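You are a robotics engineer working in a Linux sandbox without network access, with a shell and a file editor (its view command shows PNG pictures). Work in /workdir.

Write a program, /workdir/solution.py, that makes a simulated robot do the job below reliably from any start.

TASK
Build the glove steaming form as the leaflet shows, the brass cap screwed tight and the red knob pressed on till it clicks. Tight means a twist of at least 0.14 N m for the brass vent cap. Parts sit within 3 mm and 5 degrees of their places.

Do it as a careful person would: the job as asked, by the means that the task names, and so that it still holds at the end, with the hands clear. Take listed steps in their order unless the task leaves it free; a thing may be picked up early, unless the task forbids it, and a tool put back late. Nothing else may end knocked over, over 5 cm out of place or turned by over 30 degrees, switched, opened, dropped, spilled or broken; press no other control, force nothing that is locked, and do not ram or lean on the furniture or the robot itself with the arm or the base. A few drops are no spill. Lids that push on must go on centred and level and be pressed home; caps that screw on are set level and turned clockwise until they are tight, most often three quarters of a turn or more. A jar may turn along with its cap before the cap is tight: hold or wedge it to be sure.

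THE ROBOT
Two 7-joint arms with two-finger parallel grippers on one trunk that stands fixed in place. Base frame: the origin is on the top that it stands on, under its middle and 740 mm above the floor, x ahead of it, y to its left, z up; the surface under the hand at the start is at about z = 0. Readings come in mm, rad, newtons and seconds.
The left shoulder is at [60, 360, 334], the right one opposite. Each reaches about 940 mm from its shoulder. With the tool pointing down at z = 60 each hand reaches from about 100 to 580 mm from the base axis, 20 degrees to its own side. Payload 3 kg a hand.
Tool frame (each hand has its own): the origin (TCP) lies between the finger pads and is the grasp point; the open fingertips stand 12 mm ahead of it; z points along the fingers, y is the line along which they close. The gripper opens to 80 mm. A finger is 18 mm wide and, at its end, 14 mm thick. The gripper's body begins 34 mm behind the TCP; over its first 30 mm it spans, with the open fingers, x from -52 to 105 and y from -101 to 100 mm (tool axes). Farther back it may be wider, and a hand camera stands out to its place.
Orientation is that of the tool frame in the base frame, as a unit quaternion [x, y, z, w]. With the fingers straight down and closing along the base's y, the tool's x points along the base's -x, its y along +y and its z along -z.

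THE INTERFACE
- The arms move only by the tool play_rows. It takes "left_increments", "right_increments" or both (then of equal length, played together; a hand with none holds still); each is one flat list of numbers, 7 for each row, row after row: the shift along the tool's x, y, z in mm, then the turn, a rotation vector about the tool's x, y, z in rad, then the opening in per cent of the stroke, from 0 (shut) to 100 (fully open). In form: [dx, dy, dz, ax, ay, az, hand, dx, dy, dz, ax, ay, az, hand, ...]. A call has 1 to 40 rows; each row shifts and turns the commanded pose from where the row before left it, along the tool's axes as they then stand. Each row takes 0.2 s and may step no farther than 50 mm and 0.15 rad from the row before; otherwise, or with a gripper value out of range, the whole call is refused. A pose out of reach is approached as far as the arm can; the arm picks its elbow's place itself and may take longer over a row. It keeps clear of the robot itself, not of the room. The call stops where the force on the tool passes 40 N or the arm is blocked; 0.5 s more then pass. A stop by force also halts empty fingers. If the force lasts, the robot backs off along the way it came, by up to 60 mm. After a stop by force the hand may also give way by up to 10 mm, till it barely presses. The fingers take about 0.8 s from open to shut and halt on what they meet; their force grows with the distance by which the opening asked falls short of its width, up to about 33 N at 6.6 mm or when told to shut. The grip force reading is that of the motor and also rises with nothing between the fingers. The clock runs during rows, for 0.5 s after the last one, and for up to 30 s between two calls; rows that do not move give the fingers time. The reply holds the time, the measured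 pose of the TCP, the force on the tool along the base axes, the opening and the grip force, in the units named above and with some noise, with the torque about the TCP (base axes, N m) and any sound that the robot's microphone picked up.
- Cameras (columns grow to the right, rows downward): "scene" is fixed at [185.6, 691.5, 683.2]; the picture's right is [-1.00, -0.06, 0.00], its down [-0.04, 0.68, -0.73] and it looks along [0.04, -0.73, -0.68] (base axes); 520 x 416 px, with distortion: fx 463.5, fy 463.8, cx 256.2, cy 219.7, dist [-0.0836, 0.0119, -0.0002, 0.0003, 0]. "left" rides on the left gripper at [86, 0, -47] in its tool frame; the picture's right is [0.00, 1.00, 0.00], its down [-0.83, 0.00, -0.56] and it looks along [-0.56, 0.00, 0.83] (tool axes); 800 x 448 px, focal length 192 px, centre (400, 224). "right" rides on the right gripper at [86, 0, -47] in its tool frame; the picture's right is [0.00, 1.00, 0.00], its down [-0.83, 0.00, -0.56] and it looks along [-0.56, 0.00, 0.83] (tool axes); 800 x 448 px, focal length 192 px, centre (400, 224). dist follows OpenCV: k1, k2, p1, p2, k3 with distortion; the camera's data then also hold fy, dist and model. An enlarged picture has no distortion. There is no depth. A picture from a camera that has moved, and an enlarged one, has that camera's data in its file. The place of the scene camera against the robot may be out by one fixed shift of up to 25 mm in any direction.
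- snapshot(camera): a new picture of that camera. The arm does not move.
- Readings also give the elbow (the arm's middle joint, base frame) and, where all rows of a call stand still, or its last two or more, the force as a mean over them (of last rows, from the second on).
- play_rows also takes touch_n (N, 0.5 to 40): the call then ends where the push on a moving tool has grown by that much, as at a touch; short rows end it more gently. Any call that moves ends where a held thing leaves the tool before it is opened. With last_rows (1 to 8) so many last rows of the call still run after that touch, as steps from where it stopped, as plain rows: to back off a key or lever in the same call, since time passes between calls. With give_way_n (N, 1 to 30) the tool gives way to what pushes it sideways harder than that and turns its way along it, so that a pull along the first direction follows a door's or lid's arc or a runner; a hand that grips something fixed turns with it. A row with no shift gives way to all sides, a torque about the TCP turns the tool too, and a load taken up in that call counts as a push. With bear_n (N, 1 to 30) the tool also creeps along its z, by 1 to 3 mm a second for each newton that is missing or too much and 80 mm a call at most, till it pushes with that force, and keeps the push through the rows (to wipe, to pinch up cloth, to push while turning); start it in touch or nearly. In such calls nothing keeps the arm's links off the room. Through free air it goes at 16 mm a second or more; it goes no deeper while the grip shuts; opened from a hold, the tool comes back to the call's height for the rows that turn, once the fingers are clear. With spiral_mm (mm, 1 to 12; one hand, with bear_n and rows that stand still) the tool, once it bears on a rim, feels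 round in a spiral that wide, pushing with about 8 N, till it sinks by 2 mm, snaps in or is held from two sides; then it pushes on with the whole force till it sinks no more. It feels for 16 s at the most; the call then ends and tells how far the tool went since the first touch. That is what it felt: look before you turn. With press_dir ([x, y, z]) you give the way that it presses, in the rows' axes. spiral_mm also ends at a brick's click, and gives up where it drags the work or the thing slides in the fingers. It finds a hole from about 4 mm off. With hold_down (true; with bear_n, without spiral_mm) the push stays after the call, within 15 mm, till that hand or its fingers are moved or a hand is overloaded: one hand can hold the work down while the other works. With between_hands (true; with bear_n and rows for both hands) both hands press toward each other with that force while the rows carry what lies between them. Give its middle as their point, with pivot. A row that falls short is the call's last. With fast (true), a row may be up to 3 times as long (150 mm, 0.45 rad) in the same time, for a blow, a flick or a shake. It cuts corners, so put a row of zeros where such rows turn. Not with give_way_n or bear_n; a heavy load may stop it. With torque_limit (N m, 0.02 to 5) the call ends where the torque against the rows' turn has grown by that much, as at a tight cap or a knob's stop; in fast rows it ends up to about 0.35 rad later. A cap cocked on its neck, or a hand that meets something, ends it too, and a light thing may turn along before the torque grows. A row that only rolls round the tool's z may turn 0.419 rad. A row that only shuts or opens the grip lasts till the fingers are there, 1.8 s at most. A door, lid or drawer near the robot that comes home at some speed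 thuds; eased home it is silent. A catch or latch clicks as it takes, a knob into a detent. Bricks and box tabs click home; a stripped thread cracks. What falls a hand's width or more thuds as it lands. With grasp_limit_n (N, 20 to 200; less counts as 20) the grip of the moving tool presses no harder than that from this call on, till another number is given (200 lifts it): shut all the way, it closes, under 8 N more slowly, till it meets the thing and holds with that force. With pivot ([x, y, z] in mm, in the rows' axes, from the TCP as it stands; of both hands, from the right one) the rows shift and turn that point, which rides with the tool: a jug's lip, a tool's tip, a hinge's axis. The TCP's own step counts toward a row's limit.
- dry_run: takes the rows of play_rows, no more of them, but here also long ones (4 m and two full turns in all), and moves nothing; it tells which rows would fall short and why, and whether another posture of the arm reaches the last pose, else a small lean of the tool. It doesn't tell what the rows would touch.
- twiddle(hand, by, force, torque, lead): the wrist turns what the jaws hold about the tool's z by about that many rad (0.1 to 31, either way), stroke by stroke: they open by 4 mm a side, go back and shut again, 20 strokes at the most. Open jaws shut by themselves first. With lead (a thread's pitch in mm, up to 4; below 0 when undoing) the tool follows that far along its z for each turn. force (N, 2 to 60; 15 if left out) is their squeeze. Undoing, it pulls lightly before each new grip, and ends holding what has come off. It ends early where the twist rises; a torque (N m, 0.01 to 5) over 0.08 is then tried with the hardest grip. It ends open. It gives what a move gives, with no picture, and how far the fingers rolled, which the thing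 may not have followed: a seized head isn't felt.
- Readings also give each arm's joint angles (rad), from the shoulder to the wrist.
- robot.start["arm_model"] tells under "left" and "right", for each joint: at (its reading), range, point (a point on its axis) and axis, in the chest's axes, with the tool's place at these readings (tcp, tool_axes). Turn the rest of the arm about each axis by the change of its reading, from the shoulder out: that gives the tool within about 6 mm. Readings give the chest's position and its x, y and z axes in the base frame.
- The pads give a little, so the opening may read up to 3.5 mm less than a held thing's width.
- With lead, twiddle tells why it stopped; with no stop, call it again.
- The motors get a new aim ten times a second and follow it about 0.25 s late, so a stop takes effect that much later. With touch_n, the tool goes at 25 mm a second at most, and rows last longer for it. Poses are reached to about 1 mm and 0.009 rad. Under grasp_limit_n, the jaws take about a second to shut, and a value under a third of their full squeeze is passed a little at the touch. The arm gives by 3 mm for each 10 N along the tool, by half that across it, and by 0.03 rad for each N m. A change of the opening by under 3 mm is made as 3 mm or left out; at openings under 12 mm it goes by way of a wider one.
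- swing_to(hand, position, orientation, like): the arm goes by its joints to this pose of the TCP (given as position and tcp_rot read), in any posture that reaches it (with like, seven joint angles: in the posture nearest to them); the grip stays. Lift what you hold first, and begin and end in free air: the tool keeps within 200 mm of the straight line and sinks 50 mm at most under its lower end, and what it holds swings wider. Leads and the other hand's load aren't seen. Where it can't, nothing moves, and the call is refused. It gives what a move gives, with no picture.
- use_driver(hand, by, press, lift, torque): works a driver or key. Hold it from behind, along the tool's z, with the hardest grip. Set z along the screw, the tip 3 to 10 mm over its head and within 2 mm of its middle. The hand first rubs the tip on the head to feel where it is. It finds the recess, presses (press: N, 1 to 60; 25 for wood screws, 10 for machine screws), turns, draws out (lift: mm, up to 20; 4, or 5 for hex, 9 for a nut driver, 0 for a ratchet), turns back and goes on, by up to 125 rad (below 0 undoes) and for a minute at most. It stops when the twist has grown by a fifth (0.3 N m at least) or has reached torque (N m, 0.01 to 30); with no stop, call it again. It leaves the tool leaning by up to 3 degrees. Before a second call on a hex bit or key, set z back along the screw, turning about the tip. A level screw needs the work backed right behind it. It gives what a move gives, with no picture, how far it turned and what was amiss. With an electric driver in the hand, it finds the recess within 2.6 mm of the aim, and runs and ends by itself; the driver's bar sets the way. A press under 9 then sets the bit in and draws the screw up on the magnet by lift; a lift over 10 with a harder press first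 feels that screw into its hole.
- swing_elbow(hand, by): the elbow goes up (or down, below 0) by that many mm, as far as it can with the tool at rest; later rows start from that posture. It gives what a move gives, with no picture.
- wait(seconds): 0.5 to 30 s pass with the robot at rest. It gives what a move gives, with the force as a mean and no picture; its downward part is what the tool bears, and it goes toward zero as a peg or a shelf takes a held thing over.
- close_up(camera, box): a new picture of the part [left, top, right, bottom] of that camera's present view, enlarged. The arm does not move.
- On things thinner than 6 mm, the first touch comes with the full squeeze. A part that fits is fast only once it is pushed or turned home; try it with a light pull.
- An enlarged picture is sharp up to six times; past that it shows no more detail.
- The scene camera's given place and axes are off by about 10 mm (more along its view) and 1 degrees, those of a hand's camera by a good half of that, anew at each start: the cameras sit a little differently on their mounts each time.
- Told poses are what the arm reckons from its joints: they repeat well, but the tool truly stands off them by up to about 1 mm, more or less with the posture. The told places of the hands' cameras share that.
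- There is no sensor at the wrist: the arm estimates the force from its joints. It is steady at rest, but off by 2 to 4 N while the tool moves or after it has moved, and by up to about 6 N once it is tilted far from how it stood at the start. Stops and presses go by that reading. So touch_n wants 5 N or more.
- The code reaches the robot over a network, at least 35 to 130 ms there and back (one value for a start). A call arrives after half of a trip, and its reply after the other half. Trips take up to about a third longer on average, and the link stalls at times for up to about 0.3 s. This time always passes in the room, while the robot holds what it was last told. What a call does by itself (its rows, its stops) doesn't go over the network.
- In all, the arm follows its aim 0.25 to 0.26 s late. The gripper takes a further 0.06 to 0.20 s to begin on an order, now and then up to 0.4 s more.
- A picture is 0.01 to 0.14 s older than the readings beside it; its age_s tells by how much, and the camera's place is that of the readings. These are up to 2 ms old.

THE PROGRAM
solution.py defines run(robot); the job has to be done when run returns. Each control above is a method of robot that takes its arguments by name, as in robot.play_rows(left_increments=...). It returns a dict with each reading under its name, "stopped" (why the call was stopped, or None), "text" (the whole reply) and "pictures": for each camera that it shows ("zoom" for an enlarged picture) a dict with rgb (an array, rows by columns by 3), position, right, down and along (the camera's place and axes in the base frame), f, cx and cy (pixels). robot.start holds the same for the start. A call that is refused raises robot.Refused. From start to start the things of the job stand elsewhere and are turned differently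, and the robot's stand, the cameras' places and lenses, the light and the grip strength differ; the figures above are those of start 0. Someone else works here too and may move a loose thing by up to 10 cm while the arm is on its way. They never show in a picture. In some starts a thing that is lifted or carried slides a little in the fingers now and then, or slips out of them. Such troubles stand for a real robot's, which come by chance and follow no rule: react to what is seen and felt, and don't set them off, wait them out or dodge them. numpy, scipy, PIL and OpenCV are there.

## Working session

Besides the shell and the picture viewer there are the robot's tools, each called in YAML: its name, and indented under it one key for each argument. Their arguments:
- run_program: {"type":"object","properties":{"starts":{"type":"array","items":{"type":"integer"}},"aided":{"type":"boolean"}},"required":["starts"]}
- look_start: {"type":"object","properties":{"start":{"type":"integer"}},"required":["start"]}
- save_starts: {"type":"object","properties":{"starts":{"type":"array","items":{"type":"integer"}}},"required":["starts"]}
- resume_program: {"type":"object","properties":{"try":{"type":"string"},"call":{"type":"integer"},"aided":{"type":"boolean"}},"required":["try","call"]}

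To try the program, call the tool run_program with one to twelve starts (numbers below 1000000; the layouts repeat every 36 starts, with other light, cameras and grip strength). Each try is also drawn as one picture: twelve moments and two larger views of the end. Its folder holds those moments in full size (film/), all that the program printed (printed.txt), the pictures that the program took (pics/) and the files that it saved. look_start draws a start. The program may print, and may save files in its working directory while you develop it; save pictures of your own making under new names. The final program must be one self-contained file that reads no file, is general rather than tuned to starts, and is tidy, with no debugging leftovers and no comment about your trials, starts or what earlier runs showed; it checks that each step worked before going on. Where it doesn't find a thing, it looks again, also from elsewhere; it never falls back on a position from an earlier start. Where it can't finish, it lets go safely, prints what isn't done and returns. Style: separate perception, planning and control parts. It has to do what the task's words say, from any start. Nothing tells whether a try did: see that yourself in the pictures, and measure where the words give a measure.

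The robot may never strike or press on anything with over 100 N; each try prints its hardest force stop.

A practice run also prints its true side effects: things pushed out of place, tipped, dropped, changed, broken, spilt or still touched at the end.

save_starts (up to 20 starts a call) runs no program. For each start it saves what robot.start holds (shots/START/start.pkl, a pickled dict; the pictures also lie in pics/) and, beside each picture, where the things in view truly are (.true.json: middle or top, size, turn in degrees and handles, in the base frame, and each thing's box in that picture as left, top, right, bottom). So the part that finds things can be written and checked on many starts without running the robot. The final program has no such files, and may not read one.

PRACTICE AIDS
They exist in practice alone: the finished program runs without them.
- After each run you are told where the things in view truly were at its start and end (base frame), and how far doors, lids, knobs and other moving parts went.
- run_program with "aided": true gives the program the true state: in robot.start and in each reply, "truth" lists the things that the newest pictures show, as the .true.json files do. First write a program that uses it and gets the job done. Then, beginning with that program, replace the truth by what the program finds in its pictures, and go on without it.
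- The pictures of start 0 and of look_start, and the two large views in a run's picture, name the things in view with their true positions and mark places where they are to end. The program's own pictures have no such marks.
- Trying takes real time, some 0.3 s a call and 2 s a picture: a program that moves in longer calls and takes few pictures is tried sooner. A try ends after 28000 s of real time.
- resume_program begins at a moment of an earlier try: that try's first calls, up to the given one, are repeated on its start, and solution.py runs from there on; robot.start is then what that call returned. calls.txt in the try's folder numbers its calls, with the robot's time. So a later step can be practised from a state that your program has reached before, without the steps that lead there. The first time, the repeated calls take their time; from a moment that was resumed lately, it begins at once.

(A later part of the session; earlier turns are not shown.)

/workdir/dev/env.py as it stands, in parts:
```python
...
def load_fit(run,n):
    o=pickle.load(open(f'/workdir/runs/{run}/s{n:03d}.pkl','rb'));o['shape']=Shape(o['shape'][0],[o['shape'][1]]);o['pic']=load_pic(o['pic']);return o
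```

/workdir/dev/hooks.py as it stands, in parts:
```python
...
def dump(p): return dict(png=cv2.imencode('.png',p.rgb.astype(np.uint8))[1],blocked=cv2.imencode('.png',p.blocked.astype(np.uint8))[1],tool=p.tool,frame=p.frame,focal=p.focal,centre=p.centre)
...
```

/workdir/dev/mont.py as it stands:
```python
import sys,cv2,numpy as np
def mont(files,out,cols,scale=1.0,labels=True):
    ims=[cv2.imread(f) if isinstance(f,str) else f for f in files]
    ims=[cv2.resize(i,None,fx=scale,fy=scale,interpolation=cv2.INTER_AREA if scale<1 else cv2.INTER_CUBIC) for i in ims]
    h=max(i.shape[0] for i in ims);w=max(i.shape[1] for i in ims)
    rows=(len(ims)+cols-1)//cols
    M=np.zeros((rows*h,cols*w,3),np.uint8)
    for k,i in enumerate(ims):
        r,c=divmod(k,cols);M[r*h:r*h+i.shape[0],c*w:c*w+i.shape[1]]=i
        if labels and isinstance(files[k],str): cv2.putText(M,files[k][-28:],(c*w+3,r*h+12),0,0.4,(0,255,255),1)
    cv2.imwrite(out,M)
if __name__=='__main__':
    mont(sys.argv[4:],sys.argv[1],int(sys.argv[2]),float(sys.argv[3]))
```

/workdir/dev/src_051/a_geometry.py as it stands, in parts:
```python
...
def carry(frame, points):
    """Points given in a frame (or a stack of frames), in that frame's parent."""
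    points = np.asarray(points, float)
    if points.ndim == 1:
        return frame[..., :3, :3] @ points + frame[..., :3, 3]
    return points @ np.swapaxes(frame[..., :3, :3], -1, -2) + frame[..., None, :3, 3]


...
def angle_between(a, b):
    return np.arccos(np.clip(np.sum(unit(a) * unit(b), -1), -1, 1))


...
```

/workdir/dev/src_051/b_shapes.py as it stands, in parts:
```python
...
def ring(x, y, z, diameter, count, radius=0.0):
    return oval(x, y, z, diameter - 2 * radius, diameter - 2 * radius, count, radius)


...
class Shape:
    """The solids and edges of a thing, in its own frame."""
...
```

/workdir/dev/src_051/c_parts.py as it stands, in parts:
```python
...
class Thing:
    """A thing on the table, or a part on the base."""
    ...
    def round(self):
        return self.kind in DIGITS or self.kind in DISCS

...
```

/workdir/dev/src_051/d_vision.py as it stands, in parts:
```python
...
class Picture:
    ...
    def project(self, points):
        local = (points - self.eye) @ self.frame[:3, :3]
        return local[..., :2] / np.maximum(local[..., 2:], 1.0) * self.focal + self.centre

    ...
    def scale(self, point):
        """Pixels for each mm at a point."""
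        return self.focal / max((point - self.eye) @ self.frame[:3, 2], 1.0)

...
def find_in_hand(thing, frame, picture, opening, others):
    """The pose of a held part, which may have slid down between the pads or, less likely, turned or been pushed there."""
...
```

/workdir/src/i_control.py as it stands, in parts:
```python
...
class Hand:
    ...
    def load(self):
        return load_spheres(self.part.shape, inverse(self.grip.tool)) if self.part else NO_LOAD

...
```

```bash
cd /workdir; cat src/h_grasps.py
```

```text
# =============================================================================
# Planning: grips, and where to take and to set a part
# =============================================================================

PAD_MIDDLE = 3.0            # how far the middle of the pads lies ahead of the TCP
FINGERTIP = 12.0            # how far the fingertips stand ahead of the TCP
HOVER = 60.0                # the height above a grip from which the hand goes straight down
SPINS = np.radians(np.arange(0, 360, 15))
TILTS = (0, 15, -15, 30, -30, 45, -45, 60, -60)
SHARES = np.linspace(0, 1, 7)           # the points at which a slide is checked
STROKES = np.radians((80, 55, 35))      # how far the wrist may turn the cap at a time
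TURNS_NEEDED = {"upright": 0, "slanted": 1, "lying": 1, "lying back": 1, "on end": 1, "on end back": 1,
                "upside down": 2, "flat": 2, "flat back": 2, "leaning": 3}          # till a part stands upright
LEEWAY = 42.0, np.radians(24)           # how far the base or the rack may be shifted and turned to make room
STANDOFF = 4.0              # how far behind a thing the fingertips come down to shove it


class Grip:
    """A way to hold a part: the tool's pose in the part's frame, the width held, and how awkward it is.

    The fingers come down at the start pose. Where that differs, they slide or turn the part as they shut."""

    def __init__(self, tool, width, opening, cost=0.0, start=None):
        self.tool, self.width, self.opening, self.cost = tool, width, min(opening, 80.0), cost
        self.start = tool if start is None else start

    def at(self, tool):
        return Grip(tool, self.width, self.opening)


def grip_at(point, width, tilt, spin=0, cost=0.0, play=18.0, roll=0, aside=0.0, skew=0):
    """The grip with the pads' middle at a point of the part. Angles are in degrees; a tilt above zero has the camera on top."""
    tilt, spin, roll, skew = np.radians((tilt, spin, roll, skew))
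    pads = pose(point, turn(Z, spin) @ turn(Y, tilt) @ DOWN @ turn(Z, roll))
    tool, start = pads @ pose(-PAD_MIDDLE * Z), None
    if aside or skew:
        start = pose(point, turn(X, skew)) @ pose(np.negative(point)) @ tool @ pose(aside * Y)
        play += width / np.cos(skew) - width + 18 * abs(np.tan(skew)) + 2 * abs(aside)
    return Grip(tool, width, width + play, cost + (abs(tilt) * 4 / np.pi + 0.6) * (tilt != 0) + 0.2 * (tilt < 0), start)


def over_table(size, tilt):
    """How far from the axis of a lying round part the pads' middle must be for their corners to clear the table."""
    corner = 9 * (abs(np.sin(np.radians(tilt))) + abs(np.cos(np.radians(tilt))))
    return np.sign(tilt) * max(0.0, corner + 3 - size / 2)


def digit_grips(size, length, rest):
    if rest == "upright":
        grips = [grip_at((0, 0, length - depth), size, tilt, cost=cost) for depth, cost in ((26, 0), (17, 0.4))
                 for tilt in TILTS + (52, -52, 75, 90)]
        return grips + [grip_at((over_table(size, tilt), 0, length - 24), size, tilt, cost=2) for tilt in (37, 45, 60, 75, -52, -60)]
    steep = (60, 75, 90, 110, 125, -60, -75, -90, -110, -125)
    ways = [(depth, tilt, {"cost": cost, "play": play}) for depth, cost, play in ((24, 0, 18), (17, 0.8, 10), (42, 1.5, 10))
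            for tilt in (37, 45, -52) + steep]
    ways += [(depth, tilt, {"cost": 3, "play": 7, "aside": aside}) for depth in (24, 40, 15) for aside in (-20, 20) for tilt in steep]
    ways += [(depth, tilt, {"cost": 2 + skew / 15, "play": 7, "skew": side * skew})
             for depth, skew in ((18, 22), (29, 22), (29, 35), (30, 45)) for side in (-1, 1) for tilt in steep]
    grips = [grip_at((over_table(size, tilt), 0, length - depth), size, tilt, **options) for depth, tilt, options in ways]
    return grips + [grip_at((over_table(size, tilt), 0, length / 2), length, tilt, cost=5, roll=90) for tilt in (90, -90) if length < 72]


def disc_grips(size, height, rest):
    low = height / 2 + 3.5
    if rest == "lying":
        return [grip_at((over_table(size, tilt), 0, low + 1), size, tilt) for tilt in (45, 55, 62, 70, 80, 90, -45, -55, -75, -90)]
    if rest == "upside down":
        return [grip_at((0, 0, height - rise), size, side * tilt, cost=cost) for rise, cost in ((15, 0), (18, 2))
                for tilt in (127, 135, 143, 150, 158, 180)[:6 - cost] for side in (1, -1)]
    grips = [grip_at((0, 0, low + rise), size, tilt, cost=rise / 3) for rise in (0, 2.5, 5, 7)
             for tilt in TILTS + (37, -37, 53) if rise < 3 or abs(tilt) > 20]
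    return grips + [grip_at((0, 0, low + rise), size, tilt, cost=2 + rise / 3, play=8, aside=side * (36 - size / 2))
                    for rise, tilts in ((1, (0, 15)), (4, (30, 45, 50, -22, -30)), (6.5, (50, 55, -30))) for tilt in tilts for side in (-1, 1)]


def cuff_grips(rest):
    if rest == "upright":
        grips = [grip_at((x, 0, 40.5), 32, tilt, spin, cost) for x, cost in ((0, 0), (-12, 2), (12, 2))
                 for tilt in TILTS for spin in (0, 180)]
        return grips + [grip_at((0, 0, 40.5), 64, tilt, spin, 2.5) for tilt in TILTS for spin in (90, 270)]
    if rest == "upside down":
        return [grip_at((0, 0, 12), 66, side * tilt, spin) for tilt in (125, 135, 145, 160, 180) for side in (1, -1) for spin in (90, 270)]
    ways = [(0, 65, 90)] if "lying" in rest else [(-14, 33, 0), (14, 33, 0)]
    grips = [grip_at((x, 0, z), width, tilt, spin + half) for x, width, spin in ways for half in (0, 180)
             for z, tilts in ((36, (45, 60, 67, 74)), (29, (82, -50, -60, -75, -90))) for tilt in tilts]
    return grips + [grip_at((0, 0, 22.5), 45, 90, spin, 4, roll=roll) for spin in range(0, 360, 18) for roll in (90, -90) if "lying" in rest]


def palm_grips(rest):
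    if rest in ("upright", "slanted"):
        return [grip_at((x, 0, z), 24, tilt, spin, cost) for x, z, cost in ((-4, 66, 0), (-22, 66, 1), (16, 66, 1), (-4, 75, 1))
                for tilt in TILTS for spin in (0, 180)]
    if rest in ("lying", "upside down"):
        height, tilts = (62, (37, 45, 60, 90)) if rest == "lying" else (24, (125, 135, 145))
        return [grip_at((-24, 0, height), 24, side * tilt, spin) for tilt in tilts for side in (1, -1) for spin in (0, 180)]
    # Lying flat it is too wide for the jaws: they pinch the wedge under the thumb's socket, which does for tipping it up.
    face = pose((-61, 0, 33.6), turn(Y, np.radians(20)) @ turn(X, -np.pi / 2 if rest == "flat" else np.pi / 2))
    return [Grip(face @ grip_at((0, 0, 0), 20, 0, spin).tool, 20, 28) for spin in (0, 180)]


def grips_for(kind, rest):
    if kind in DIGITS:
        return digit_grips(*DIGITS[kind], rest)
    if kind in DISCS:
        return disc_grips(DISCS[kind], SHAPES[kind].height, rest)
    return cuff_grips(rest) if kind == "cuff" else palm_grips(rest)


GRIPS = {(kind, rest): grips_for(kind, rest) for kind in RESTS for rest in RESTS[kind]}
GRIPS.update({(kind, "leaning"): [grip for rest in RESTS[kind] if "flat" not in rest for grip in GRIPS[kind, rest]] for kind in RESTS})
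GRIPS["rack", "upright"] = [grip_at((x, 0, 16), 50, tilt, spin, abs(x) / 100) for x in (-105, -45, 0, 45, 105)
                            for tilt in (0, 30, -30, 45, -45, 55, 65) for spin in (0, 180)]


def spun(thing, frame):
    """The poses that a part may have at a place: a round one may be turned at will."""
    return frame @ pose(rotation=turn(Z, SPINS)) if thing.round else frame[None]


def tipped(thing, frames, grip):
    """Poses that lean a little off these, toward or away from the hand; let go in one, a part rights itself."""
    frames = np.concatenate([frames @ grip.tool @ pose(rotation=turn(Y, angle)) @ inverse(grip.tool) for angle in (-0.2, 0.2)])
    return shifted(frames, np.outer([-Thing(thing.kind, frame).gap([]) for frame in frames], Z))


class Station:
    """Where a hand works: the tool's pose, the part's pose, and the posture from which it comes down by the rise."""

    def __init__(self, cost=np.inf, tool=None, part=None, rise=0.0, joints=None):
        self.cost, self.tool, self.part, self.rise, self.joints = cost, tool, part, rise, joints
        self.stroke = self.opening = 0.0            # for turning, and for pressing
        self.rest = part                            # the part's pose once it is let go


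def best_station(room, thing, frames, grip, rise, sight, near=None, path=()):
    """The best of a part's poses at which the hand can come down by the rise, shut or open, and go up again.

    sight gives a height above the station, and a point that the camera should see from there;
    path gives further poses for the tool to pass, in its own frame at the station."""
    tools = frames @ grip.start
    cost = np.where(tools[:, 2, 2] < 0.1, 0.0, np.inf)
    own = placed(frames[0], thing.shape.solids)
    onward = [tools @ step for step in path]
    lifts = [shifted(tools, height * Z) for height in np.linspace(0, rise, int(rise / 18) + 2)]
    for index, each in enumerate(lifts + onward):
        able = np.isfinite(cost)
        jaws = np.minimum(room.jaw_gap(each[able], grip.opening), room.jaw_gap(each[able], grip.width) + 1)
        body = room.body_gap(each[able], own if index < len(lifts) else ())
        cost[able] = np.maximum(cost[able], 1.5 * crowding(jaws - 0.7, 5) + 3 * crowding(body - 1.5, 10))
        if np.isinf(cost).all():
            return Station()
    if grip.start is not grip.tool:
        load = load_spheres(thing.shape, inverse(grip.tool))
        cost += crowding(gap(room.solids[1:] + ARM_FEET, carry(tools, load[:, :3]), load[:, 3]) + 1, 5)
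    able = np.flatnonzero(np.isfinite(cost))
    if not len(able):
        return Station()
    cost[able] += room.blindness(carry(tools[able], MOUNT[:3, 3]) + sight[0] * Z, sight[1]) + room.doubt(tools[able])
    moves = [each[able] for each in [lifts[len(lifts) // 2], tools] + onward[2::3]]
    strain, joints = room.reach(lifts[-1][able], moves, near)
    best = np.argmin(cost[able] + strain)
    return Station(cost[able][best] + strain[best], tools[able][best], frames[able][best], rise, joints[best])


def pick_station(room, thing, grip, path=()):
    return best_station(room, thing, spun(thing, thing.frame), grip, HOVER, (HOVER, thing.middle), path=path)


def place_station(room, thing, grip, goal, near=None):
    held = Grip(grip.tool, grip.width, min(grip.width + 12, grip.opening))
    sight = (goal.travel + 4, goal.frame[:3, 3] + (goal.travel + 6) * Z)
    frames = spun(thing, goal.frame)
    station = best_station(room, thing, frames, held, goal.travel + 35, sight, near)
    if station.cost > 3 and not goal.final and thing.kind in TWINS and not thing.upright:
        leaning = best_station(room, thing, tipped(thing, frames, grip), held, 35, sight, near)
        leaning.cost += 1.5
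        station = min(station, leaning, key=lambda each: each.cost)
    station.rest = goal.frame
    return station


def screw_station(room, cap, near):
    """From where to turn the cap, and by how much at a time."""
    stations = []
    for stroke in STROKES:
        path = pose(rotation=turn(Z, np.linspace(0, stroke, 10)[1:]))
        station = best_station(room, cap, spun(cap, cap.frame), Grip(pose(15.5 * Z, DOWN), 28, 40), 45, (45, cap.middle), near, path)
        station.cost, station.stroke = station.cost + 2 / stroke, stroke
        stations.append(station)
    return min(stations, key=lambda station: station.cost)


def press_station(room, thing, near):
    """From where to press on the top of a part with the fingertips."""
    opening = 18.0 * (thing.kind == "cuff")         # astride the posts
    grip = Grip(pose((thing.shape.height + FINGERTIP) * Z, DOWN), opening, opening)
    station = best_station(room, thing, thing.frame @ pose(rotation=turn(Z, SPINS)), grip, 45, (45, thing.middle), near)
    station.opening = opening
    return station


def turned(thing, axis, angle):
    """A thing's pose after a turn about its middle."""
    return pose(thing.middle, turn(axis, angle)) @ pose(-thing.middle) @ thing.frame


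def tipping(palm, swivel):
    """The poses through which a flat palm rolls over its far edge till it settles on that side, swivelling by an angle."""
    down, shares = -np.sign(palm.frame[2, 1]), np.linspace(0, 1, 10)
    edge = palm.frame @ pose((39, 10.8 * down, 58))
    rolled = pose(edge[:3, 3], turn(Z, swivel * shares) @ edge[:3, :3] @ turn(Z, down * shares * np.radians(84)))
    return rolled @ inverse(edge) @ palm.frame


def come_down(thing):
    """The pose in which a part comes to rest on the table, once it is off whatever held it up."""
    frame = thing.frame
    if (thing.kind, thing.rest) == ("palm", "leaning"):
        normal = frame[:3, 1] * np.sign(frame[2, 1])
        frame = turned(thing, unit(np.cross(normal, Z)), angle_between(normal, Z))
    return shifted(frame, -Thing(thing.kind, frame).gap([]) * Z)


def free_way(room, shape, frames):
    """How far from everything a thing ends that slides through these poses; None if it runs into something."""
    points = carry(frames, shape.edges[:, :3]) + 2 * Z
    gaps = (distance(room.solids[1:] + ARM_FEET, points, 2 * FAR) - shape.edges[:, 6]).min(1)
    return gaps[-1] if gaps.min() > min(gaps[0] - 1.5, 6) else None


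def shoves(thing):
    """Pushes that slide a thing: the point pushed at, the push, and the poses through which that should take it.

    The base is pushed at its plate, or at what stands on that."""
    low = max(0.0, thing.gap([])) + 8
    if thing.kind in RESTS:
        ways = grid(SPINS[::2], [0], [low], (45, 90))
    else:
        ways = grid(heading(thing.frame) + SPINS[::6], (0, -40, 40, -68, 68), (low, 38), (40, 52))
    for way, aside, height, length in ways:
        axes = pose((*thing.middle[:2], height), turn(Z, way))
        path = carry(axes, grid(np.arange(-130, 50), [aside], [0]))
        gaps = distance(thing.solids, path)
        touch, push = path[np.argmax(gaps < max(gaps.min(), 0) + 1)], length * axes[:3, 0]
        end = pose(touch + push, turn(Z, -aside * length / (aside ** 2 + 110 ** 2))) @ pose(-touch) @ thing.frame
        for last in [come_down(Thing(thing.kind, end))] + [end] * int(low > 12) if gaps.min() < 0 or thing.kind in RESTS else ():
            yield touch, push, np.vstack([between(thing.frame, end, SHARES[:-1]), last[None]])


def shove_station(room, thing, touch, push):
    """From where the shut fingertips can push a thing at a point; the more upright the hand, the better."""
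    jaws, best, fingers = jaw_spheres(0), Station(), Thing(thing.kind, thing.frame, Shape([], [thing.shape.edges]))
    for tilt in (0, 15, -15, 30, -30, 38, -38, 45, -45, 52, -52, 57):
        tools = pose(touch, turn(Z, SPINS) @ turn(Y, np.radians(tilt)) @ DOWN) @ pose(-8 * Z)
        tips, body = ((carry(tools[0], spheres[:, :3])[:, 2] - spheres[:, 3]).min() for spheres in (jaws, BODY_SPHERES))
        if tips - body > touch[2] - 1:              # the hand's body would keep the fingertips too high
            continue
        tools = shifted(tools, max(touch[2] - 4 - tips, 3 - body) * Z)
< truncated lines 261-268 >
.../ 15
            best = min(best, station, key=lambda each: each.cost)
    return best


def resting_places(room, thing, rest, spots, count=3):
    """Poses for a part that is to rest in a certain way, at the most open spots of the table."""
    room_at = np.minimum(*(distance(room.solids[1:] + ARM_FEET, spots + z * Z, 150.0) + z / 2 for z in (0, 50)))
    merit = room_at - 0.08 * np.linalg.norm(spots - (320, 0, 15), axis=1)
    angles = [0.0] if thing.round and rest == "upright" else SPINS[::3]
    frames = []
    for _ in range(count):
        spot = spots[merit.argmax()]
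        merit[np.linalg.norm(spots - spot, axis=1) < 110] = -np.inf
        frames += [pose((*spot[:2], 0), turn(Z, angle)) @ RESTS[thing.kind][rest] for angle in angles]
    return frames


def useful_rests(thing):
    """The ways of resting from which a part can be brought to the form, the best first."""
    if thing.kind in DIGITS:
        return ["lying", "upright"]
    return ["upright"] if thing.upright else [rest for rest in ("upright", "lying", "lying back") if rest in RESTS[thing.kind]]


class Goal:
    """Where a thing is to go, how deep it sinks in there, and whether that is on the form.

    For a thing that gets there without being lifted, way holds the poses that it passes, in its own frame."""

    def __init__(self, frame, travel=0.0, final=False, way=None):
        self.frame, self.travel, self.final, self.way = frame, travel, final, way


class Transfer:
    """One hand's plan to take a thing and set it at a goal."""

    def __init__(self, cost=np.inf, thing=None, hand=None, grip=None, pick=None, goal=None):
        self.cost, self.thing, self.hand, self.grip, self.pick, self.goal = cost, thing, hand, grip, pick, goal


class Carrier:
    """Finds how the hands can move one thing through the given rooms."""

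    def __init__(self, rooms, thing, spots, handicap):
        self.rooms, self.thing, self.spots, self._picks = rooms, thing, spots, {}
        self.choices = sorted(((grip.cost + handicap(hand, grip), hand, grip) for hand in rooms
                               for grip in GRIPS.get((thing.kind, thing.rest), ())), key=lambda choice: choice[0])

    def pick(self, hand, grip):
        if (hand, grip) not in self._picks:
            self._picks[hand, grip] = pick_station(self.rooms[hand], self.thing, grip)
        return self._picks[hand, grip]

    def direct(self, goal, limit=np.inf):
        """The cheapest transfer by either hand that costs less than the limit."""
        best = Transfer()
        for cost, hand, grip in () if "flat" in self.thing.rest else self.choices:
            if cost + 0.3 < limit and cost + self.pick(hand, grip).cost < limit:
                pick = self.pick(hand, grip)
                cost += pick.cost + place_station(self.rooms[hand], self.thing, grip, goal, pick.joints).cost
                if cost < limit:
                    best, limit = Transfer(cost, self.thing, hand, grip, pick, goal), cost
        return best

    def endings(self, goal, rest):
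        """The hands and grips that can set the part at a goal once it rests in a certain way, the cheapest first."""
        choices = [(grip.cost + place_station(room, self.thing, grip, goal).cost, hand, grip)
                   for hand, room in self.rooms.items() for grip in GRIPS[self.thing.kind, rest] if grip.start is grip.tool]
        return sorted((choice for choice in choices if choice[0] < np.inf), key=lambda choice: choice[0])[:24]

    def cheapest_pick(self, choices, thing):
        best = np.inf
        for cost, hand, grip in choices:
            if cost + 0.3 < best:
                best = min(best, cost + pick_station(self.rooms[hand], thing, grip).cost)
        return best

    def hardship(self, goal):
        """How awkward it is at best to take the part, plus how awkward to set it."""
        if "flat" in self.thing.rest:
            return self.tip_up().cost
        taking = self.cheapest_pick(self.choices, self.thing)
        return taking if taking == np.inf else taking + (self.endings(goal, useful_rests(self.thing)[0]) + [(np.inf,)])[0][0]

    def places(self, rest):
        return resting_places(self.rooms[HANDS[0]], self.thing, rest, self.spots)

    def cheapest(self, frames, limit=np.inf):
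        best = Transfer(limit)
        for frame in frames:
            best = min(best, self.direct(Goal(frame), best.cost), key=lambda plan: plan.cost)
        return best

    def aside(self, part):
        """A transfer to any free spot that lies well away from another part."""
        spots = self.spots[np.linalg.norm(self.spots - part.middle, axis=1) > 200]
        frames = resting_places(self.rooms[HANDS[0]], self.thing, useful_rests(self.thing)[0], spots)
        return self.cheapest(frames[::1 if self.thing.kind in DISCS else 3], 14.0)

    def onward(self):
        """A transfer after which a fallen part is nearer to upright, or at least lies in the open."""
        now = self.thing.rest
        for rest in sorted(RESTS[self.thing.kind], key=TURNS_NEEDED.get):
            frames = self.places(rest)
            cramped = min(np.linalg.norm(carry(frame, self.thing.shape.middle) - self.thing.middle) for frame in frames) > 30
            plan = self.cheapest(frames) if TURNS_NEEDED[rest] < TURNS_NEEDED[now] or rest == now and cramped else Transfer()
            if plan.hand:
                return plan
        return Transfer()

    def toward(self, goal):
        """The transfer to a goal; or where that is awkward, to a free spot from which it is easier."""
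        if "flat" in self.thing.rest:
            return self.tip_up()
        best = self.direct(goal)
        total = best.cost
        for rest in useful_rests(self.thing) if total > 8 and any(each.cost < np.inf for each in self._picks.values()) else ():
            endings = self.endings(goal, rest)
            onward = [(self.cheapest_pick(endings, Thing(self.thing.kind, frame)) + 3, frame) for frame in self.places(rest)]
            for second, frame in sorted(onward, key=lambda pair: pair[0]):
                first = self.direct(Goal(frame), 2 * (total - second - 0.3)) if second < total else Transfer()
                if first.hand:
                    best, total = first, first.cost / 2 + second
        return best

    def lead(self, frames):
        """The cheapest way to grip the thing and take it through these poses without lifting it."""
        best, goal = Transfer(), Goal(frames[-1], way=inverse(self.thing.frame) @ frames[1:])
        for cost, hand, grip in self.choices:
            if cost + self.pick(hand, grip).cost < best.cost:
                pick = pick_station(self.rooms[hand], self.thing, grip, inverse(grip.tool) @ goal.way @ grip.tool)
                best = min(best, Transfer(cost + pick.cost, self.thing, hand, grip, pick, goal), key=lambda plan: plan.cost)
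        return best

    def tip_up(self):
        """The transfer that stands a flat palm on its side, where there is room for that."""
        best = Transfer()
        for swivel in (0, 0.5, -0.5, 1, -1):
            frames = tipping(self.thing, swivel)
            if best.cost > 3 + 2 * abs(swivel) and free_way(self.rooms[HANDS[0]], self.thing.shape, frames) is not None:
                plan = self.lead(frames)
                plan.cost += 2 * abs(swivel)
                best = min(best, plan, key=lambda each: each.cost)
        return best

    def shove(self, touch, push, frame):
        """The cheapest way to push the thing at a point, toward a pose."""
        stations = {hand: shove_station(room, self.thing, touch, push) for hand, room in self.rooms.items()}
        hand, station = min(stations.items(), key=lambda pair: pair[1].cost)
        if station.cost == np.inf:
            return Transfer()
        home, end = inverse(self.thing.frame), shifted(self.thing.frame, push + STANDOFF * unit(push))
        return Transfer(station.cost, self.thing, hand, Grip(home @ station.tool, 0, 0), station, Goal(frame, way=[home @ end]))

    def slides(self):
        """The poses of each slide that the thing might make, with the call that plans it.

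        The rack is dragged and all else is shoved; a flat palm may also be turned where it lies."""
        thing, ends, pushes = self.thing, [], []
        if thing.kind == "rack":
            ends = [shifted(thing.frame, LEEWAY[0] * turn(Z, way) @ X) @ pose(rotation=turn(Z, LEEWAY[1] * spin))
                    for way in SPINS[::3] for spin in (0, -1, 1)]
        else:
            pushes = [(frames, partial(self.shove, touch, push, frames[-1])) for touch, push, frames in shoves(thing)]
        if "flat" in thing.rest:
            ends = [turned(thing, Z, angle) for angle in (1, -1, 2, -2)]
        return [(frames, partial(self.lead, frames)) for frames in (between(thing.frame, end, SHARES) for end in ends)] + pushes


class Planner:
    """Decides what to move next, so that a part gets to its place."""

    def __init__(self, world, arms):
        self.world, self.arms = world, arms
        self.parks = {hand: Room(arm, []).reach(pose([(200, arm.side * 700, 420)], turn(Z, arm.side * 1.1) @ DOWN))[1][0]
                      for hand, arm in arms.items()}
        self.parked = {hand: arm_solids(arms[other], self.parks[other]) for hand, other in (HANDS, HANDS[::-1])}
        self.favourite, self.homes = HANDS[0], {}
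        self.tried = []             # each hand and grip that did not get the present part to its place
        self.slid = []              # the poses that things were to slide to; none is aimed at twice

    def room(self, hand, *without):
        """A hand's free space once the other one is out of the way."""
        return Room(self.arms[hand], self.world.solids(*without) + self.parked[hand])

    def handicap(self, hand, grip):
        return 0.7 * (hand != self.favourite) + sum(0.5 + 3 * (way is grip) for name, way in self.tried if name == hand)

    def carrier(self, thing, *gone):
        return Carrier({hand: self.room(hand, thing, *gone) for hand in HANDS}, thing, self.world.spots, self.handicap)

    def goal(self, seat, travel):
        return Goal(self.world.base.frame @ pose(seat), travel, True)

    def viewpoint(self, hand, x, y):
        """The posture with a hand's camera high over a place, looking at the table's middle strip."""
        pitch = np.arcsin(-MOUNT[0, 2]) - np.arctan2(370 - x, 470)
        tools = pose((x, y, 470), turn(Z, np.radians([0, -15, 15])) @ turn(Y, pitch) @ DOWN) @ pose(-MOUNT[:3, 3])
        costs, joints = self.room(hand).reach(tools)
        return joints[np.argmin(costs + (0, 1, 1))]

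    def put_down(self, hand, part, grip, near, goal=None):
        """The station at which a held part can be set on the table: at a goal, or else anywhere."""
        room, rests = self.room(hand), useful_rests(part) + ["lying"] * (not part.upright)
        goals = [goal] * bool(goal) + [Goal(frame) for rest in rests for frame in resting_places(room, part, rest, self.world.spots)]
        best = Station()
        for goal in goals:
            if best.cost > 6:
                best = min(best, place_station(room, part, grip, goal, near), key=lambda station: station.cost)
        return best

    def plan(self, part, seat, travel):
        """The next transfer: of the part itself, or else of something that stands in its way."""
        def hardship(*gone):
            return self.carrier(part, *gone).hardship(self.goal(seat, travel))

        plan = self.carrier(part).toward(self.goal(seat, travel))
        if plan.cost < 10:
            return plan
        bound = hardship() - 1.5
        for first, *others in self.blockers(part):
            effort = 1.5 * (1 + len(others))
            clearing = self.carrier(first).aside(part) if bound > 6 and hardship(first, *others) + effort < bound else Transfer()
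            if clearing.hand:
                with self.world.supposing(first, clearing.goal.frame):
                    cost = hardship(*others) + effort
                if cost < bound:
                    plan, bound = clearing, cost
        racks = [thing for thing in self.world.loose if thing.kind == "rack"]
        for thing in [part] * (not part.upright or part.kind not in DIGITS) + racks + [self.world.base]:
            if bound > 12 and (thing not in racks or hardship(thing, *self.world.riders(thing)) < bound - 4):
                slide = self.make_room(thing, hardship)
                if slide.cost < bound:
                    plan, bound = slide, slide.cost
        return plan if plan.hand else self.carrier(part).onward()

    def blockers(self, part):
        """Groups of parts that may be in the way to a part, each in the order in which to clear it."""
        near = sorted((thing for thing in self.world.loose if thing.kind in RESTS and thing is not part),
                      key=lambda thing: np.linalg.norm(thing.middle - part.middle))
        return [[near[index] for index in group] for group in ([0], [1], [2], [0, 1], [0, 2], [0, 1, 2], [0, 1, 2, 3])
                if group[-1] < len(near)]

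    def may_go(self, thing, frame):
        """Whether a part would stay well on the table, and the base or the rack near where it first stood."""
        if thing.kind in RESTS:
            before, after = (np.linalg.norm(self.world.spots - carry(each, thing.shape.middle), axis=1).min() for each in (thing.frame, frame))
            return after < max(before, 100)
        step = difference(self.homes.setdefault(thing.kind, thing.frame), frame)
        return np.linalg.norm(step[:3]) < 1.1 * LEEWAY[0] and abs(step[5]) < 1.1 * LEEWAY[1]

    def make_room(self, thing, hardship):
        """A short slide of the part itself, the rack or the base, after which the part is easier to handle."""
        riders, best = self.world.riders(thing), Transfer()
        carrier = self.carrier(thing, *riders)
        carrier.thing = Thing(thing.kind, thing.frame, self.world.laden(thing, riders))
        slides = [(free_way(carrier.rooms[HANDS[0]], thing.shape, frames), frames[-1], planning)
                  for frames, planning in carrier.slides()
                  if self.may_go(thing, frames[-1]) and all(apart(frames[-1], before) > 3 for before in self.slid)]
        for clearance, frame, planning in sorted((slide for slide in slides if slide[0] is not None), key=lambda slide: -slide[0]):
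            slide = planning() if best.cost > 9 else Transfer()
            if slide.hand:
                with self.world.supposing(thing, frame):
                    cost = min(hardship(), np.inf if thing.upright else 50 - clearance / 4)       # in the open, a way may turn up
                    if cost > 12 and thing.kind == "rack":
                        cost = min(cost, hardship(*riders) + 1.5 * len(riders))
                slide.thing, slide.cost = thing, 3 + slide.cost / 2 + cost
                best = min(best, slide, key=lambda plan: plan.cost)
        return best
```

```bash
cd /workdir; export OMP_NUM_THREADS=1 OPENBLAS_NUM_THREADS=1; ls runs | cut -d_ -f1 | uniq -c | tail -22 | tr '\n' ' '; cat > dev/t_cap.py <<'EOF'
exec(open('/workdir/dev/env.py').read())
rows=[]
for d in sorted(glob.glob('/workdir/runs/0[3-5]*')):
    for f in sorted(glob.glob(d+'/s[0-9]*.pkl')):
        o=pickle.load(open(f,'rb'))
        if o.get('kind') in DISCS and o['who']=='see_held':
            T=o['pic']['tool'];eye=o['pic']['frame'][:3,3];F=o['frame']
            ang=np.degrees(angle_between(eye-carry(F,np.array([0,0,16.])),F[:3,2]))
            dd=o['found'][:3,3]-F[:3,3]
            rows.append((d.split('/')[-1],int(f[-7:-4]),o['kind'],ang,dd,o['share']))
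pickle.dump(rows,open('/tmp/caprows.pkl','wb'))
for k in DISCS:
  for lo,hi in ((0,20),(20,35),(35,50),(50,70),(70,100),(100,180)):
    R=[r for r in rows if r[2]==k and lo<=r[3]<hi]
    if R: D=np.array([r[4] for r in R]);print(k,lo,hi,len(R),'dz mean %.2f sd %.2f max %.1f'%(D[:,2].mean(),D[:,2].std(),np.abs(D[:,2]).max()),'xy %.2f'%np.linalg.norm(D[:,:2],axis=1).mean(),'share %.2f'%np.mean([r[5] for r in R]))
for r in rows:
    if r[3]<35: print(r[0],r[1],r[2],round(r[3]),r[4],round(r[5],2))
EOF
python dev/t_cap.py
```

```text
      1 038       1 039       1 040       5 041       3 042       1 043       4 044       4 045       3 046      10 047       6 048      12 049       1 050      12 051       6 052       1 053       1 054       1 055       1 056       4 057       1 058       1 059 cap 0 20 30 dz mean -0.90 sd 2.28 max 10.0 xy 0.30 share 0.91
cap 20 35 15 dz mean -0.24 sd 0.20 max 0.7 xy 0.24 share 0.90
cap 35 50 15 dz mean -0.15 sd 0.24 max 0.5 xy 0.29 share 0.81
cap 50 70 118 dz mean -0.06 sd 0.27 max 2.0 xy 0.26 share 0.92
cap 70 100 24 dz mean 0.01 sd 0.17 max 0.4 xy 0.33 share 0.95
cap 100 180 3 dz mean -0.20 sd 0.32 max 0.6 xy 0.21 share 0.87
knob 0 20 27 dz mean -0.45 sd 0.60 max 1.7 xy 0.20 share 0.92
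knob 20 35 12 dz mean -0.39 sd 0.50 max 1.2 xy 0.24 share 0.93
knob 35 50 21 dz mean -0.49 sd 0.98 max 3.8 xy 0.61 share 0.81
knob 50 70 121 dz mean -0.15 sd 0.45 max 3.2 xy 0.39 share 0.86
knob 70 100 12 dz mean 0.04 sd 0.39 max 0.8 xy 0.31 share 0.90
033_start41 40 knob 14 [-0.35 -0.01 -0.71] 0.81
033_start41 41 knob 14 [ 0.14  0.06 -0.2 ] 0.84
033_start41 43 knob 14 [-0.01 -0.05 -0.09] 0.81
033_start58 27 cap 17 [ 0.61  0.83 -0.44] 0.71
033_start58 28 cap 17 [ 0.23 -0.1  -0.08] 0.78
033_start58 30 cap 18 [-0.29  0.41 -1.25] 0.79
033_start61 38 cap 24 [ 0.41  0.69 -0.34] 0.91
033_start61 39 cap 25 [ 0.03  0.03 -0.36] 0.91
033_start61 41 cap 26 [-0.   -0.   -0.34] 0.94
033_start69 32 knob 15 [ 0.28  0.02 -0.94] 0.92
033_start69 33 knob 15 [ 0.03  0.02 -0.05] 0.87
033_start69 35 knob 15 [-0.04 -0.03  0.04] 0.97
033_start70 38 cap 16 [-0.19 -0.08 -0.45] 0.94
033_start70 39 cap 16 [-0.07 -0.02  0.13] 0.92
033_start70 41 cap 16 [ 0.01  0.05 -0.07] 0.86
033_start70 48 knob 16 [-0.54 -0.2  -1.35] 0.81
033_start70 49 knob 16 [-0.05 -0.08  0.04] 0.86
033_start70 51 knob 16 [-0.03 -0.05 -0.22] 0.91
041_start111 24 cap 30 [-0.02  0.43 -0.47] 0.86
041_start111 25 cap 31 [ 0.04 -0.04 -0.16] 0.86
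041_start111 27 cap 32 [ 0.11 -0.02 -0.34] 1.0
041_start115 40 knob 33 [ 0.29  0.29 -1.13] 0.91
041_start115 41 knob 33 [ 0.08 -0.03 -0.23] 0.84
041_start115 43 knob 33 [0.01 0.06 0.01] 0.88
041_start116 38 cap 24 [-0.43 -0.62 -0.74] 0.89
041_start116 39 cap 24 [-0.02 -0.08  0.15] 0.86
041_start116 41 cap 24 [-0.05  0.11 -0.08] 0.8
044_start51 17 cap 8 [ 0.35  0.01 -5.19] 0.93
044_start51 18 cap 8 [0.06 0.04 0.23] 0.97
044_start51 19 cap 8 [ 0.06 -0.08 -0.16] 0.9
044_start51 36 knob 7 [-0.44 -0.   -1.6 ] 0.96
044_start51 37 knob 8 [-0.14 -0.03  0.15] 1.0
044_start51 39 knob 8 [-0.04  0.05 -0.02] 1.0
044_start87 15 cap 3 [-0.42 -0.21 -0.79] 1.0
044_start87 16 cap 3 [ 0.02 -0.03 -0.17] 0.92
044_start87 17 cap 3 [-0.01 -0.02 -0.01] 0.96
044_start87 29 knob 5 [-0.23 -0.02 -1.67] 1.0
044_start87 30 knob 5 [ 0.51 -0.1  -0.55] 0.88
044_start87 32 knob 6 [ 0.   -0.   -0.16] 0.88
047_start144 2 cap 4 [ 0.35 -0.29 -0.73] 0.92
047_start144 3 cap 4 [-0.04  0.21  0.17] 0.96
047_start144 4 cap 4 [-0.02 -0.02 -0.03] 0.96
047_start147 2 cap 24 [ 0.47 -0.03 -0.13] 0.86
047_start147 3 cap 24 [ 0.02 -0.   -0.06] 0.91
047_start147 5 cap 24 [ 0.04 -0.01 -0.33] 0.79
047_start149 12 knob 13 [ 0.59 -0.08 -0.94] 0.92
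047_start149 13 knob 13 [-0.07 -0.09 -0.17] 0.83
047_start149 15 knob 13 [-0.    0.01 -0.05] 0.97
047_start150 2 cap 25 [ 0.44  0.05 -0.23] 1.0
047_start150 3 cap 27 [ 0.08 -0.12 -0.19] 0.97
047_start150 5 cap 27 [-0.03 -0.03 -0.04] 0.89
047_start151 12 knob 31 [ 0.12  0.32 -1.24] 0.85
047_start151 13 knob 31 [ 0.06  0.04 -0.07] 0.97
047_start151 15 knob 31 [-0.01 -0.07 -0.09] 0.94
047_start159 13 cap 2 [ 0.13  0.33 -0.98] 0.92
047_start159 14 cap 2 [-0.02 -0.   -0.09] 0.92
047_start159 15 cap 2 [ 0.25 -0.37 -6.92] 0.92
047_start159 16 cap 2 [-0.37 -0.84  0.54] 0.83
047_start159 17 cap 2 [ 0.27 -0.22 -0.12] 1.0
047_start159 19 cap 2 [-0.   -0.   -0.09] 1.0
047_start159 26 knob 8 [ 0.42  0.05 -1.09] 0.89
047_start159 27 knob 8 [-0.05  0.03  0.09] 0.93
047_start159 29 knob 8 [-0.03  0.03 -0.09] 0.96
049_start170 14 knob 33 [ 0.28  0.01 -0.63] 0.97
049_start170 15 knob 33 [ 0.02  0.02 -0.04] 0.97
049_start170 17 knob 33 [-0.09 -0.12  0.12] 0.94
049_start175 14 knob 30 [ 1.23  0.14 -1.2 ] 0.94
049_start175 15 knob 30 [ 0.12 -0.04 -0.18] 0.97
049_start175 17 knob 30 [-0.06 -0.04  0.07] 0.94
052_start193 13 cap 9 [ 0.86  0.49 -9.98] 0.93
052_start193 14 cap 8 [-0.07 -0.24  0.69] 0.97
052_start193 15 cap 8 [-0.02  0.06  0.03] 0.97
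052_start195 13 cap 3 [ 0.79  0.32 -0.37] 0.96
052_start195 14 cap 3 [0.02 0.02 0.  ] 0.96
052_start195 15 cap 3 [-0.5  -0.34 -0.17] 0.77
052_start195 27 knob 7 [ 0.59 -0.22 -1.46] 0.96
052_start195 28 knob 7 [-0.06 -0.    0.2 ] 0.96
052_start195 30 knob 7 [ 0.   -0.01 -0.09] 1.0
057_start195 13 cap 3 [ 0.09 -0.31 -0.83] 1.0
057_start195 14 cap 3 [-0.01 -0.    0.01] 0.79
057_start195 15 cap 3 [ 0.03 -0.04  0.03] 0.88
057_start195 27 knob 8 [ 0.17 -0.18 -1.36] 1.0
057_start195 28 knob 8 [-0.06 -0.02  0.16] 1.0
057_start195 30 knob 8 [ 0.    0.02 -0.04] 1.0
```

```bash
cd /workdir; export OMP_NUM_THREADS=1 OPENBLAS_NUM_THREADS=1; cat > dev/t_cap2.py <<'EOF'
exec(open('/workdir/dev/env.py').read())
rows=pickle.load(open('/tmp/caprows.pkl','rb'))
sel=[('044_start51',17),('047_start159',15),('052_start193',13),('044_start87',15),('047_start150',2)]+[(r[0],r[1]) for r in rows if r[2]=='cap' and r[3]>45][-30::8]
ims=[]
for run,n in sel[:9]:
    o=load_fit(run,n);p=o['pic'];c=p.project(carry(o['frame'],np.array([0,0,10.]))).astype(int);s=int(19*p.scale(o['frame'][:3,3]))
    im=p.rgb[max(0,c[1]-s):c[1]+s,max(0,c[0]-s):c[0]+s,::-1];ims.append(cv2.resize(im,(480,480),interpolation=cv2.INTER_CUBIC))
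mont(ims,'/workdir/dev/m.png',3,1)
EOF
python dev/t_cap2.py
```

```text
(no output)
```

View /workdir/dev/m.png

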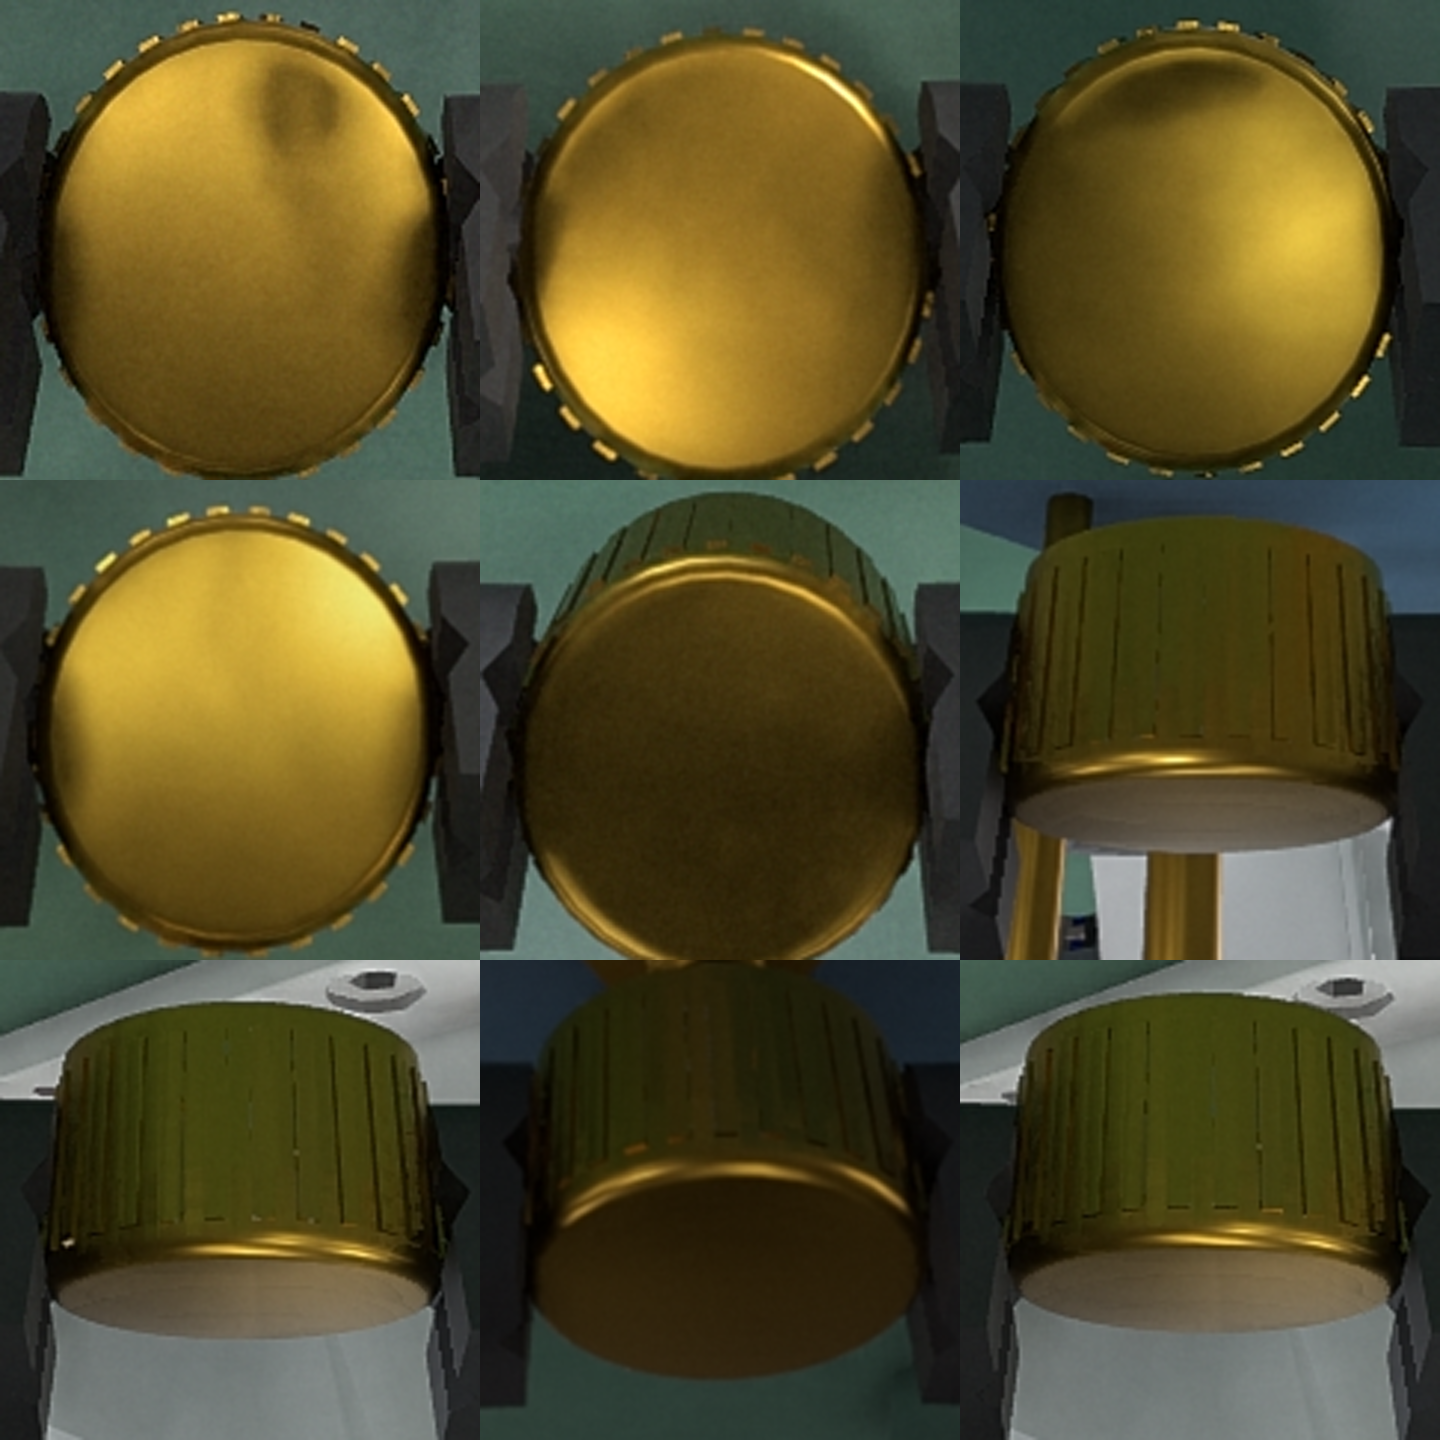

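```bash
cd /workdir; export OMP_NUM_THREADS=1 OPENBLAS_NUM_THREADS=1; cat > dev/t_cap3.py <<'EOF'
exec(open('/workdir/dev/env.py').read())
rows=[r for r in pickle.load(open('/tmp/caprows.pkl','rb')) if r[2]=='cap']
first=[r for i,r in enumerate(rows) if i==0 or rows[i-1][0]!=r[0] or r[1]>rows[i-1][1]+2 or abs(r[4][2])>3]
O=[load_fit(r[0],r[1]) for r in first]
for name,extra in [('old',None)]+[(f'{d}x{n}',Shape([],[ring(0,0,16,d,n)])) for d,n in ((25.2,32),(25.6,32),(26.0,32))]:
    CLOSE_SHAPES['cap']=SHAPES['cap']+extra if extra else SHAPES['cap'];res=[]
    for r,o in zip(first,O):
        f=find_in_hand(Thing('cap',o['frame']),o['frame'],o['pic'],27.3,o['others']);res.append((r[3],*(f.frame[:3,3]-o['frame'][:3,3]),f.share))
    res=np.array(res);print(name)
    for lo,hi in ((0,20),(20,50),(50,70),(70,180)):
        R=res[(res[:,0]>=lo)&(res[:,0]<hi)];print('  ',lo,hi,len(R),'dz %.2f sd %.2f max %.1f'%(R[:,3].mean(),R[:,3].std(),np.abs(R[:,3]).max()),'xy %.2f'%np.linalg.norm(R[:,1:3],axis=1).mean(),'share %.2f min %.2f'%(R[:,4].mean(),R[:,4].min()), R[:,3].round(1) if lo==0 else '')
EOF
python dev/t_cap3.py
```

```text
old
   0 20 10 dz -2.59 sd 3.09 max 10.0 xy 0.55 share 0.93 min 0.70 [ -0.5  -0.5  -4.8  -0.9  -1.1  -1.1  -6.  -10.   -0.4  -0.8]
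   20 50 10 dz -0.43 sd 0.28 max 1.0 xy 0.55 share 0.87 min 0.76 
   50 70 36 dz 0.00 sd 0.27 max 0.8 xy 0.50 share 0.93 min 0.83 
   70 180 9 dz -0.04 sd 0.34 max 0.6 xy 0.47 share 0.97 min 0.91 
25.2x32
   0 20 10 dz -0.34 sd 1.44 max 3.8 xy 0.44 share 0.82 min 0.75 [ 0.1 -0.3 -0.7 -0.5  1.9 -0.9  1.4 -3.8 -0.  -0.6]
   20 50 10 dz -0.27 sd 0.46 max 1.5 xy 0.50 share 0.68 min 0.52 
   50 70 36 dz 0.21 sd 0.24 max 1.0 xy 0.45 share 0.81 min 0.71 
   70 180 9 dz 0.03 sd 0.27 max 0.4 xy 0.42 share 0.94 min 0.89 
25.6x32
   0 20 10 dz -0.53 sd 0.59 max 1.3 xy 0.56 share 0.85 min 0.77 [-0.3 -0.5 -0.7 -0.9  0.9 -1.1 -0.1 -1.3 -0.4 -0.9]
   20 50 10 dz -0.04 sd 0.24 max 0.5 xy 0.56 share 0.74 min 0.66 
   50 70 36 dz 0.17 sd 0.21 max 0.6 xy 0.48 share 0.89 min 0.77 
   70 180 9 dz 0.02 sd 0.29 max 0.4 xy 0.42 share 0.96 min 0.89 
26.0x32
   0 20 10 dz -1.00 sd 0.52 max 2.0 xy 0.58 share 0.88 min 0.82 [-0.6 -0.8 -0.7 -1.4 -1.3 -1.3 -0.3 -2.  -0.3 -1.2]
   20 50 10 dz -0.16 sd 0.24 max 0.5 xy 0.57 share 0.83 min 0.71 
   50 70 36 dz 0.08 sd 0.25 max 0.7 xy 0.47 share 0.90 min 0.78 
   70 180 9 dz -0.01 sd 0.34 max 0.6 xy 0.44 share 0.97 min 0.91 
```

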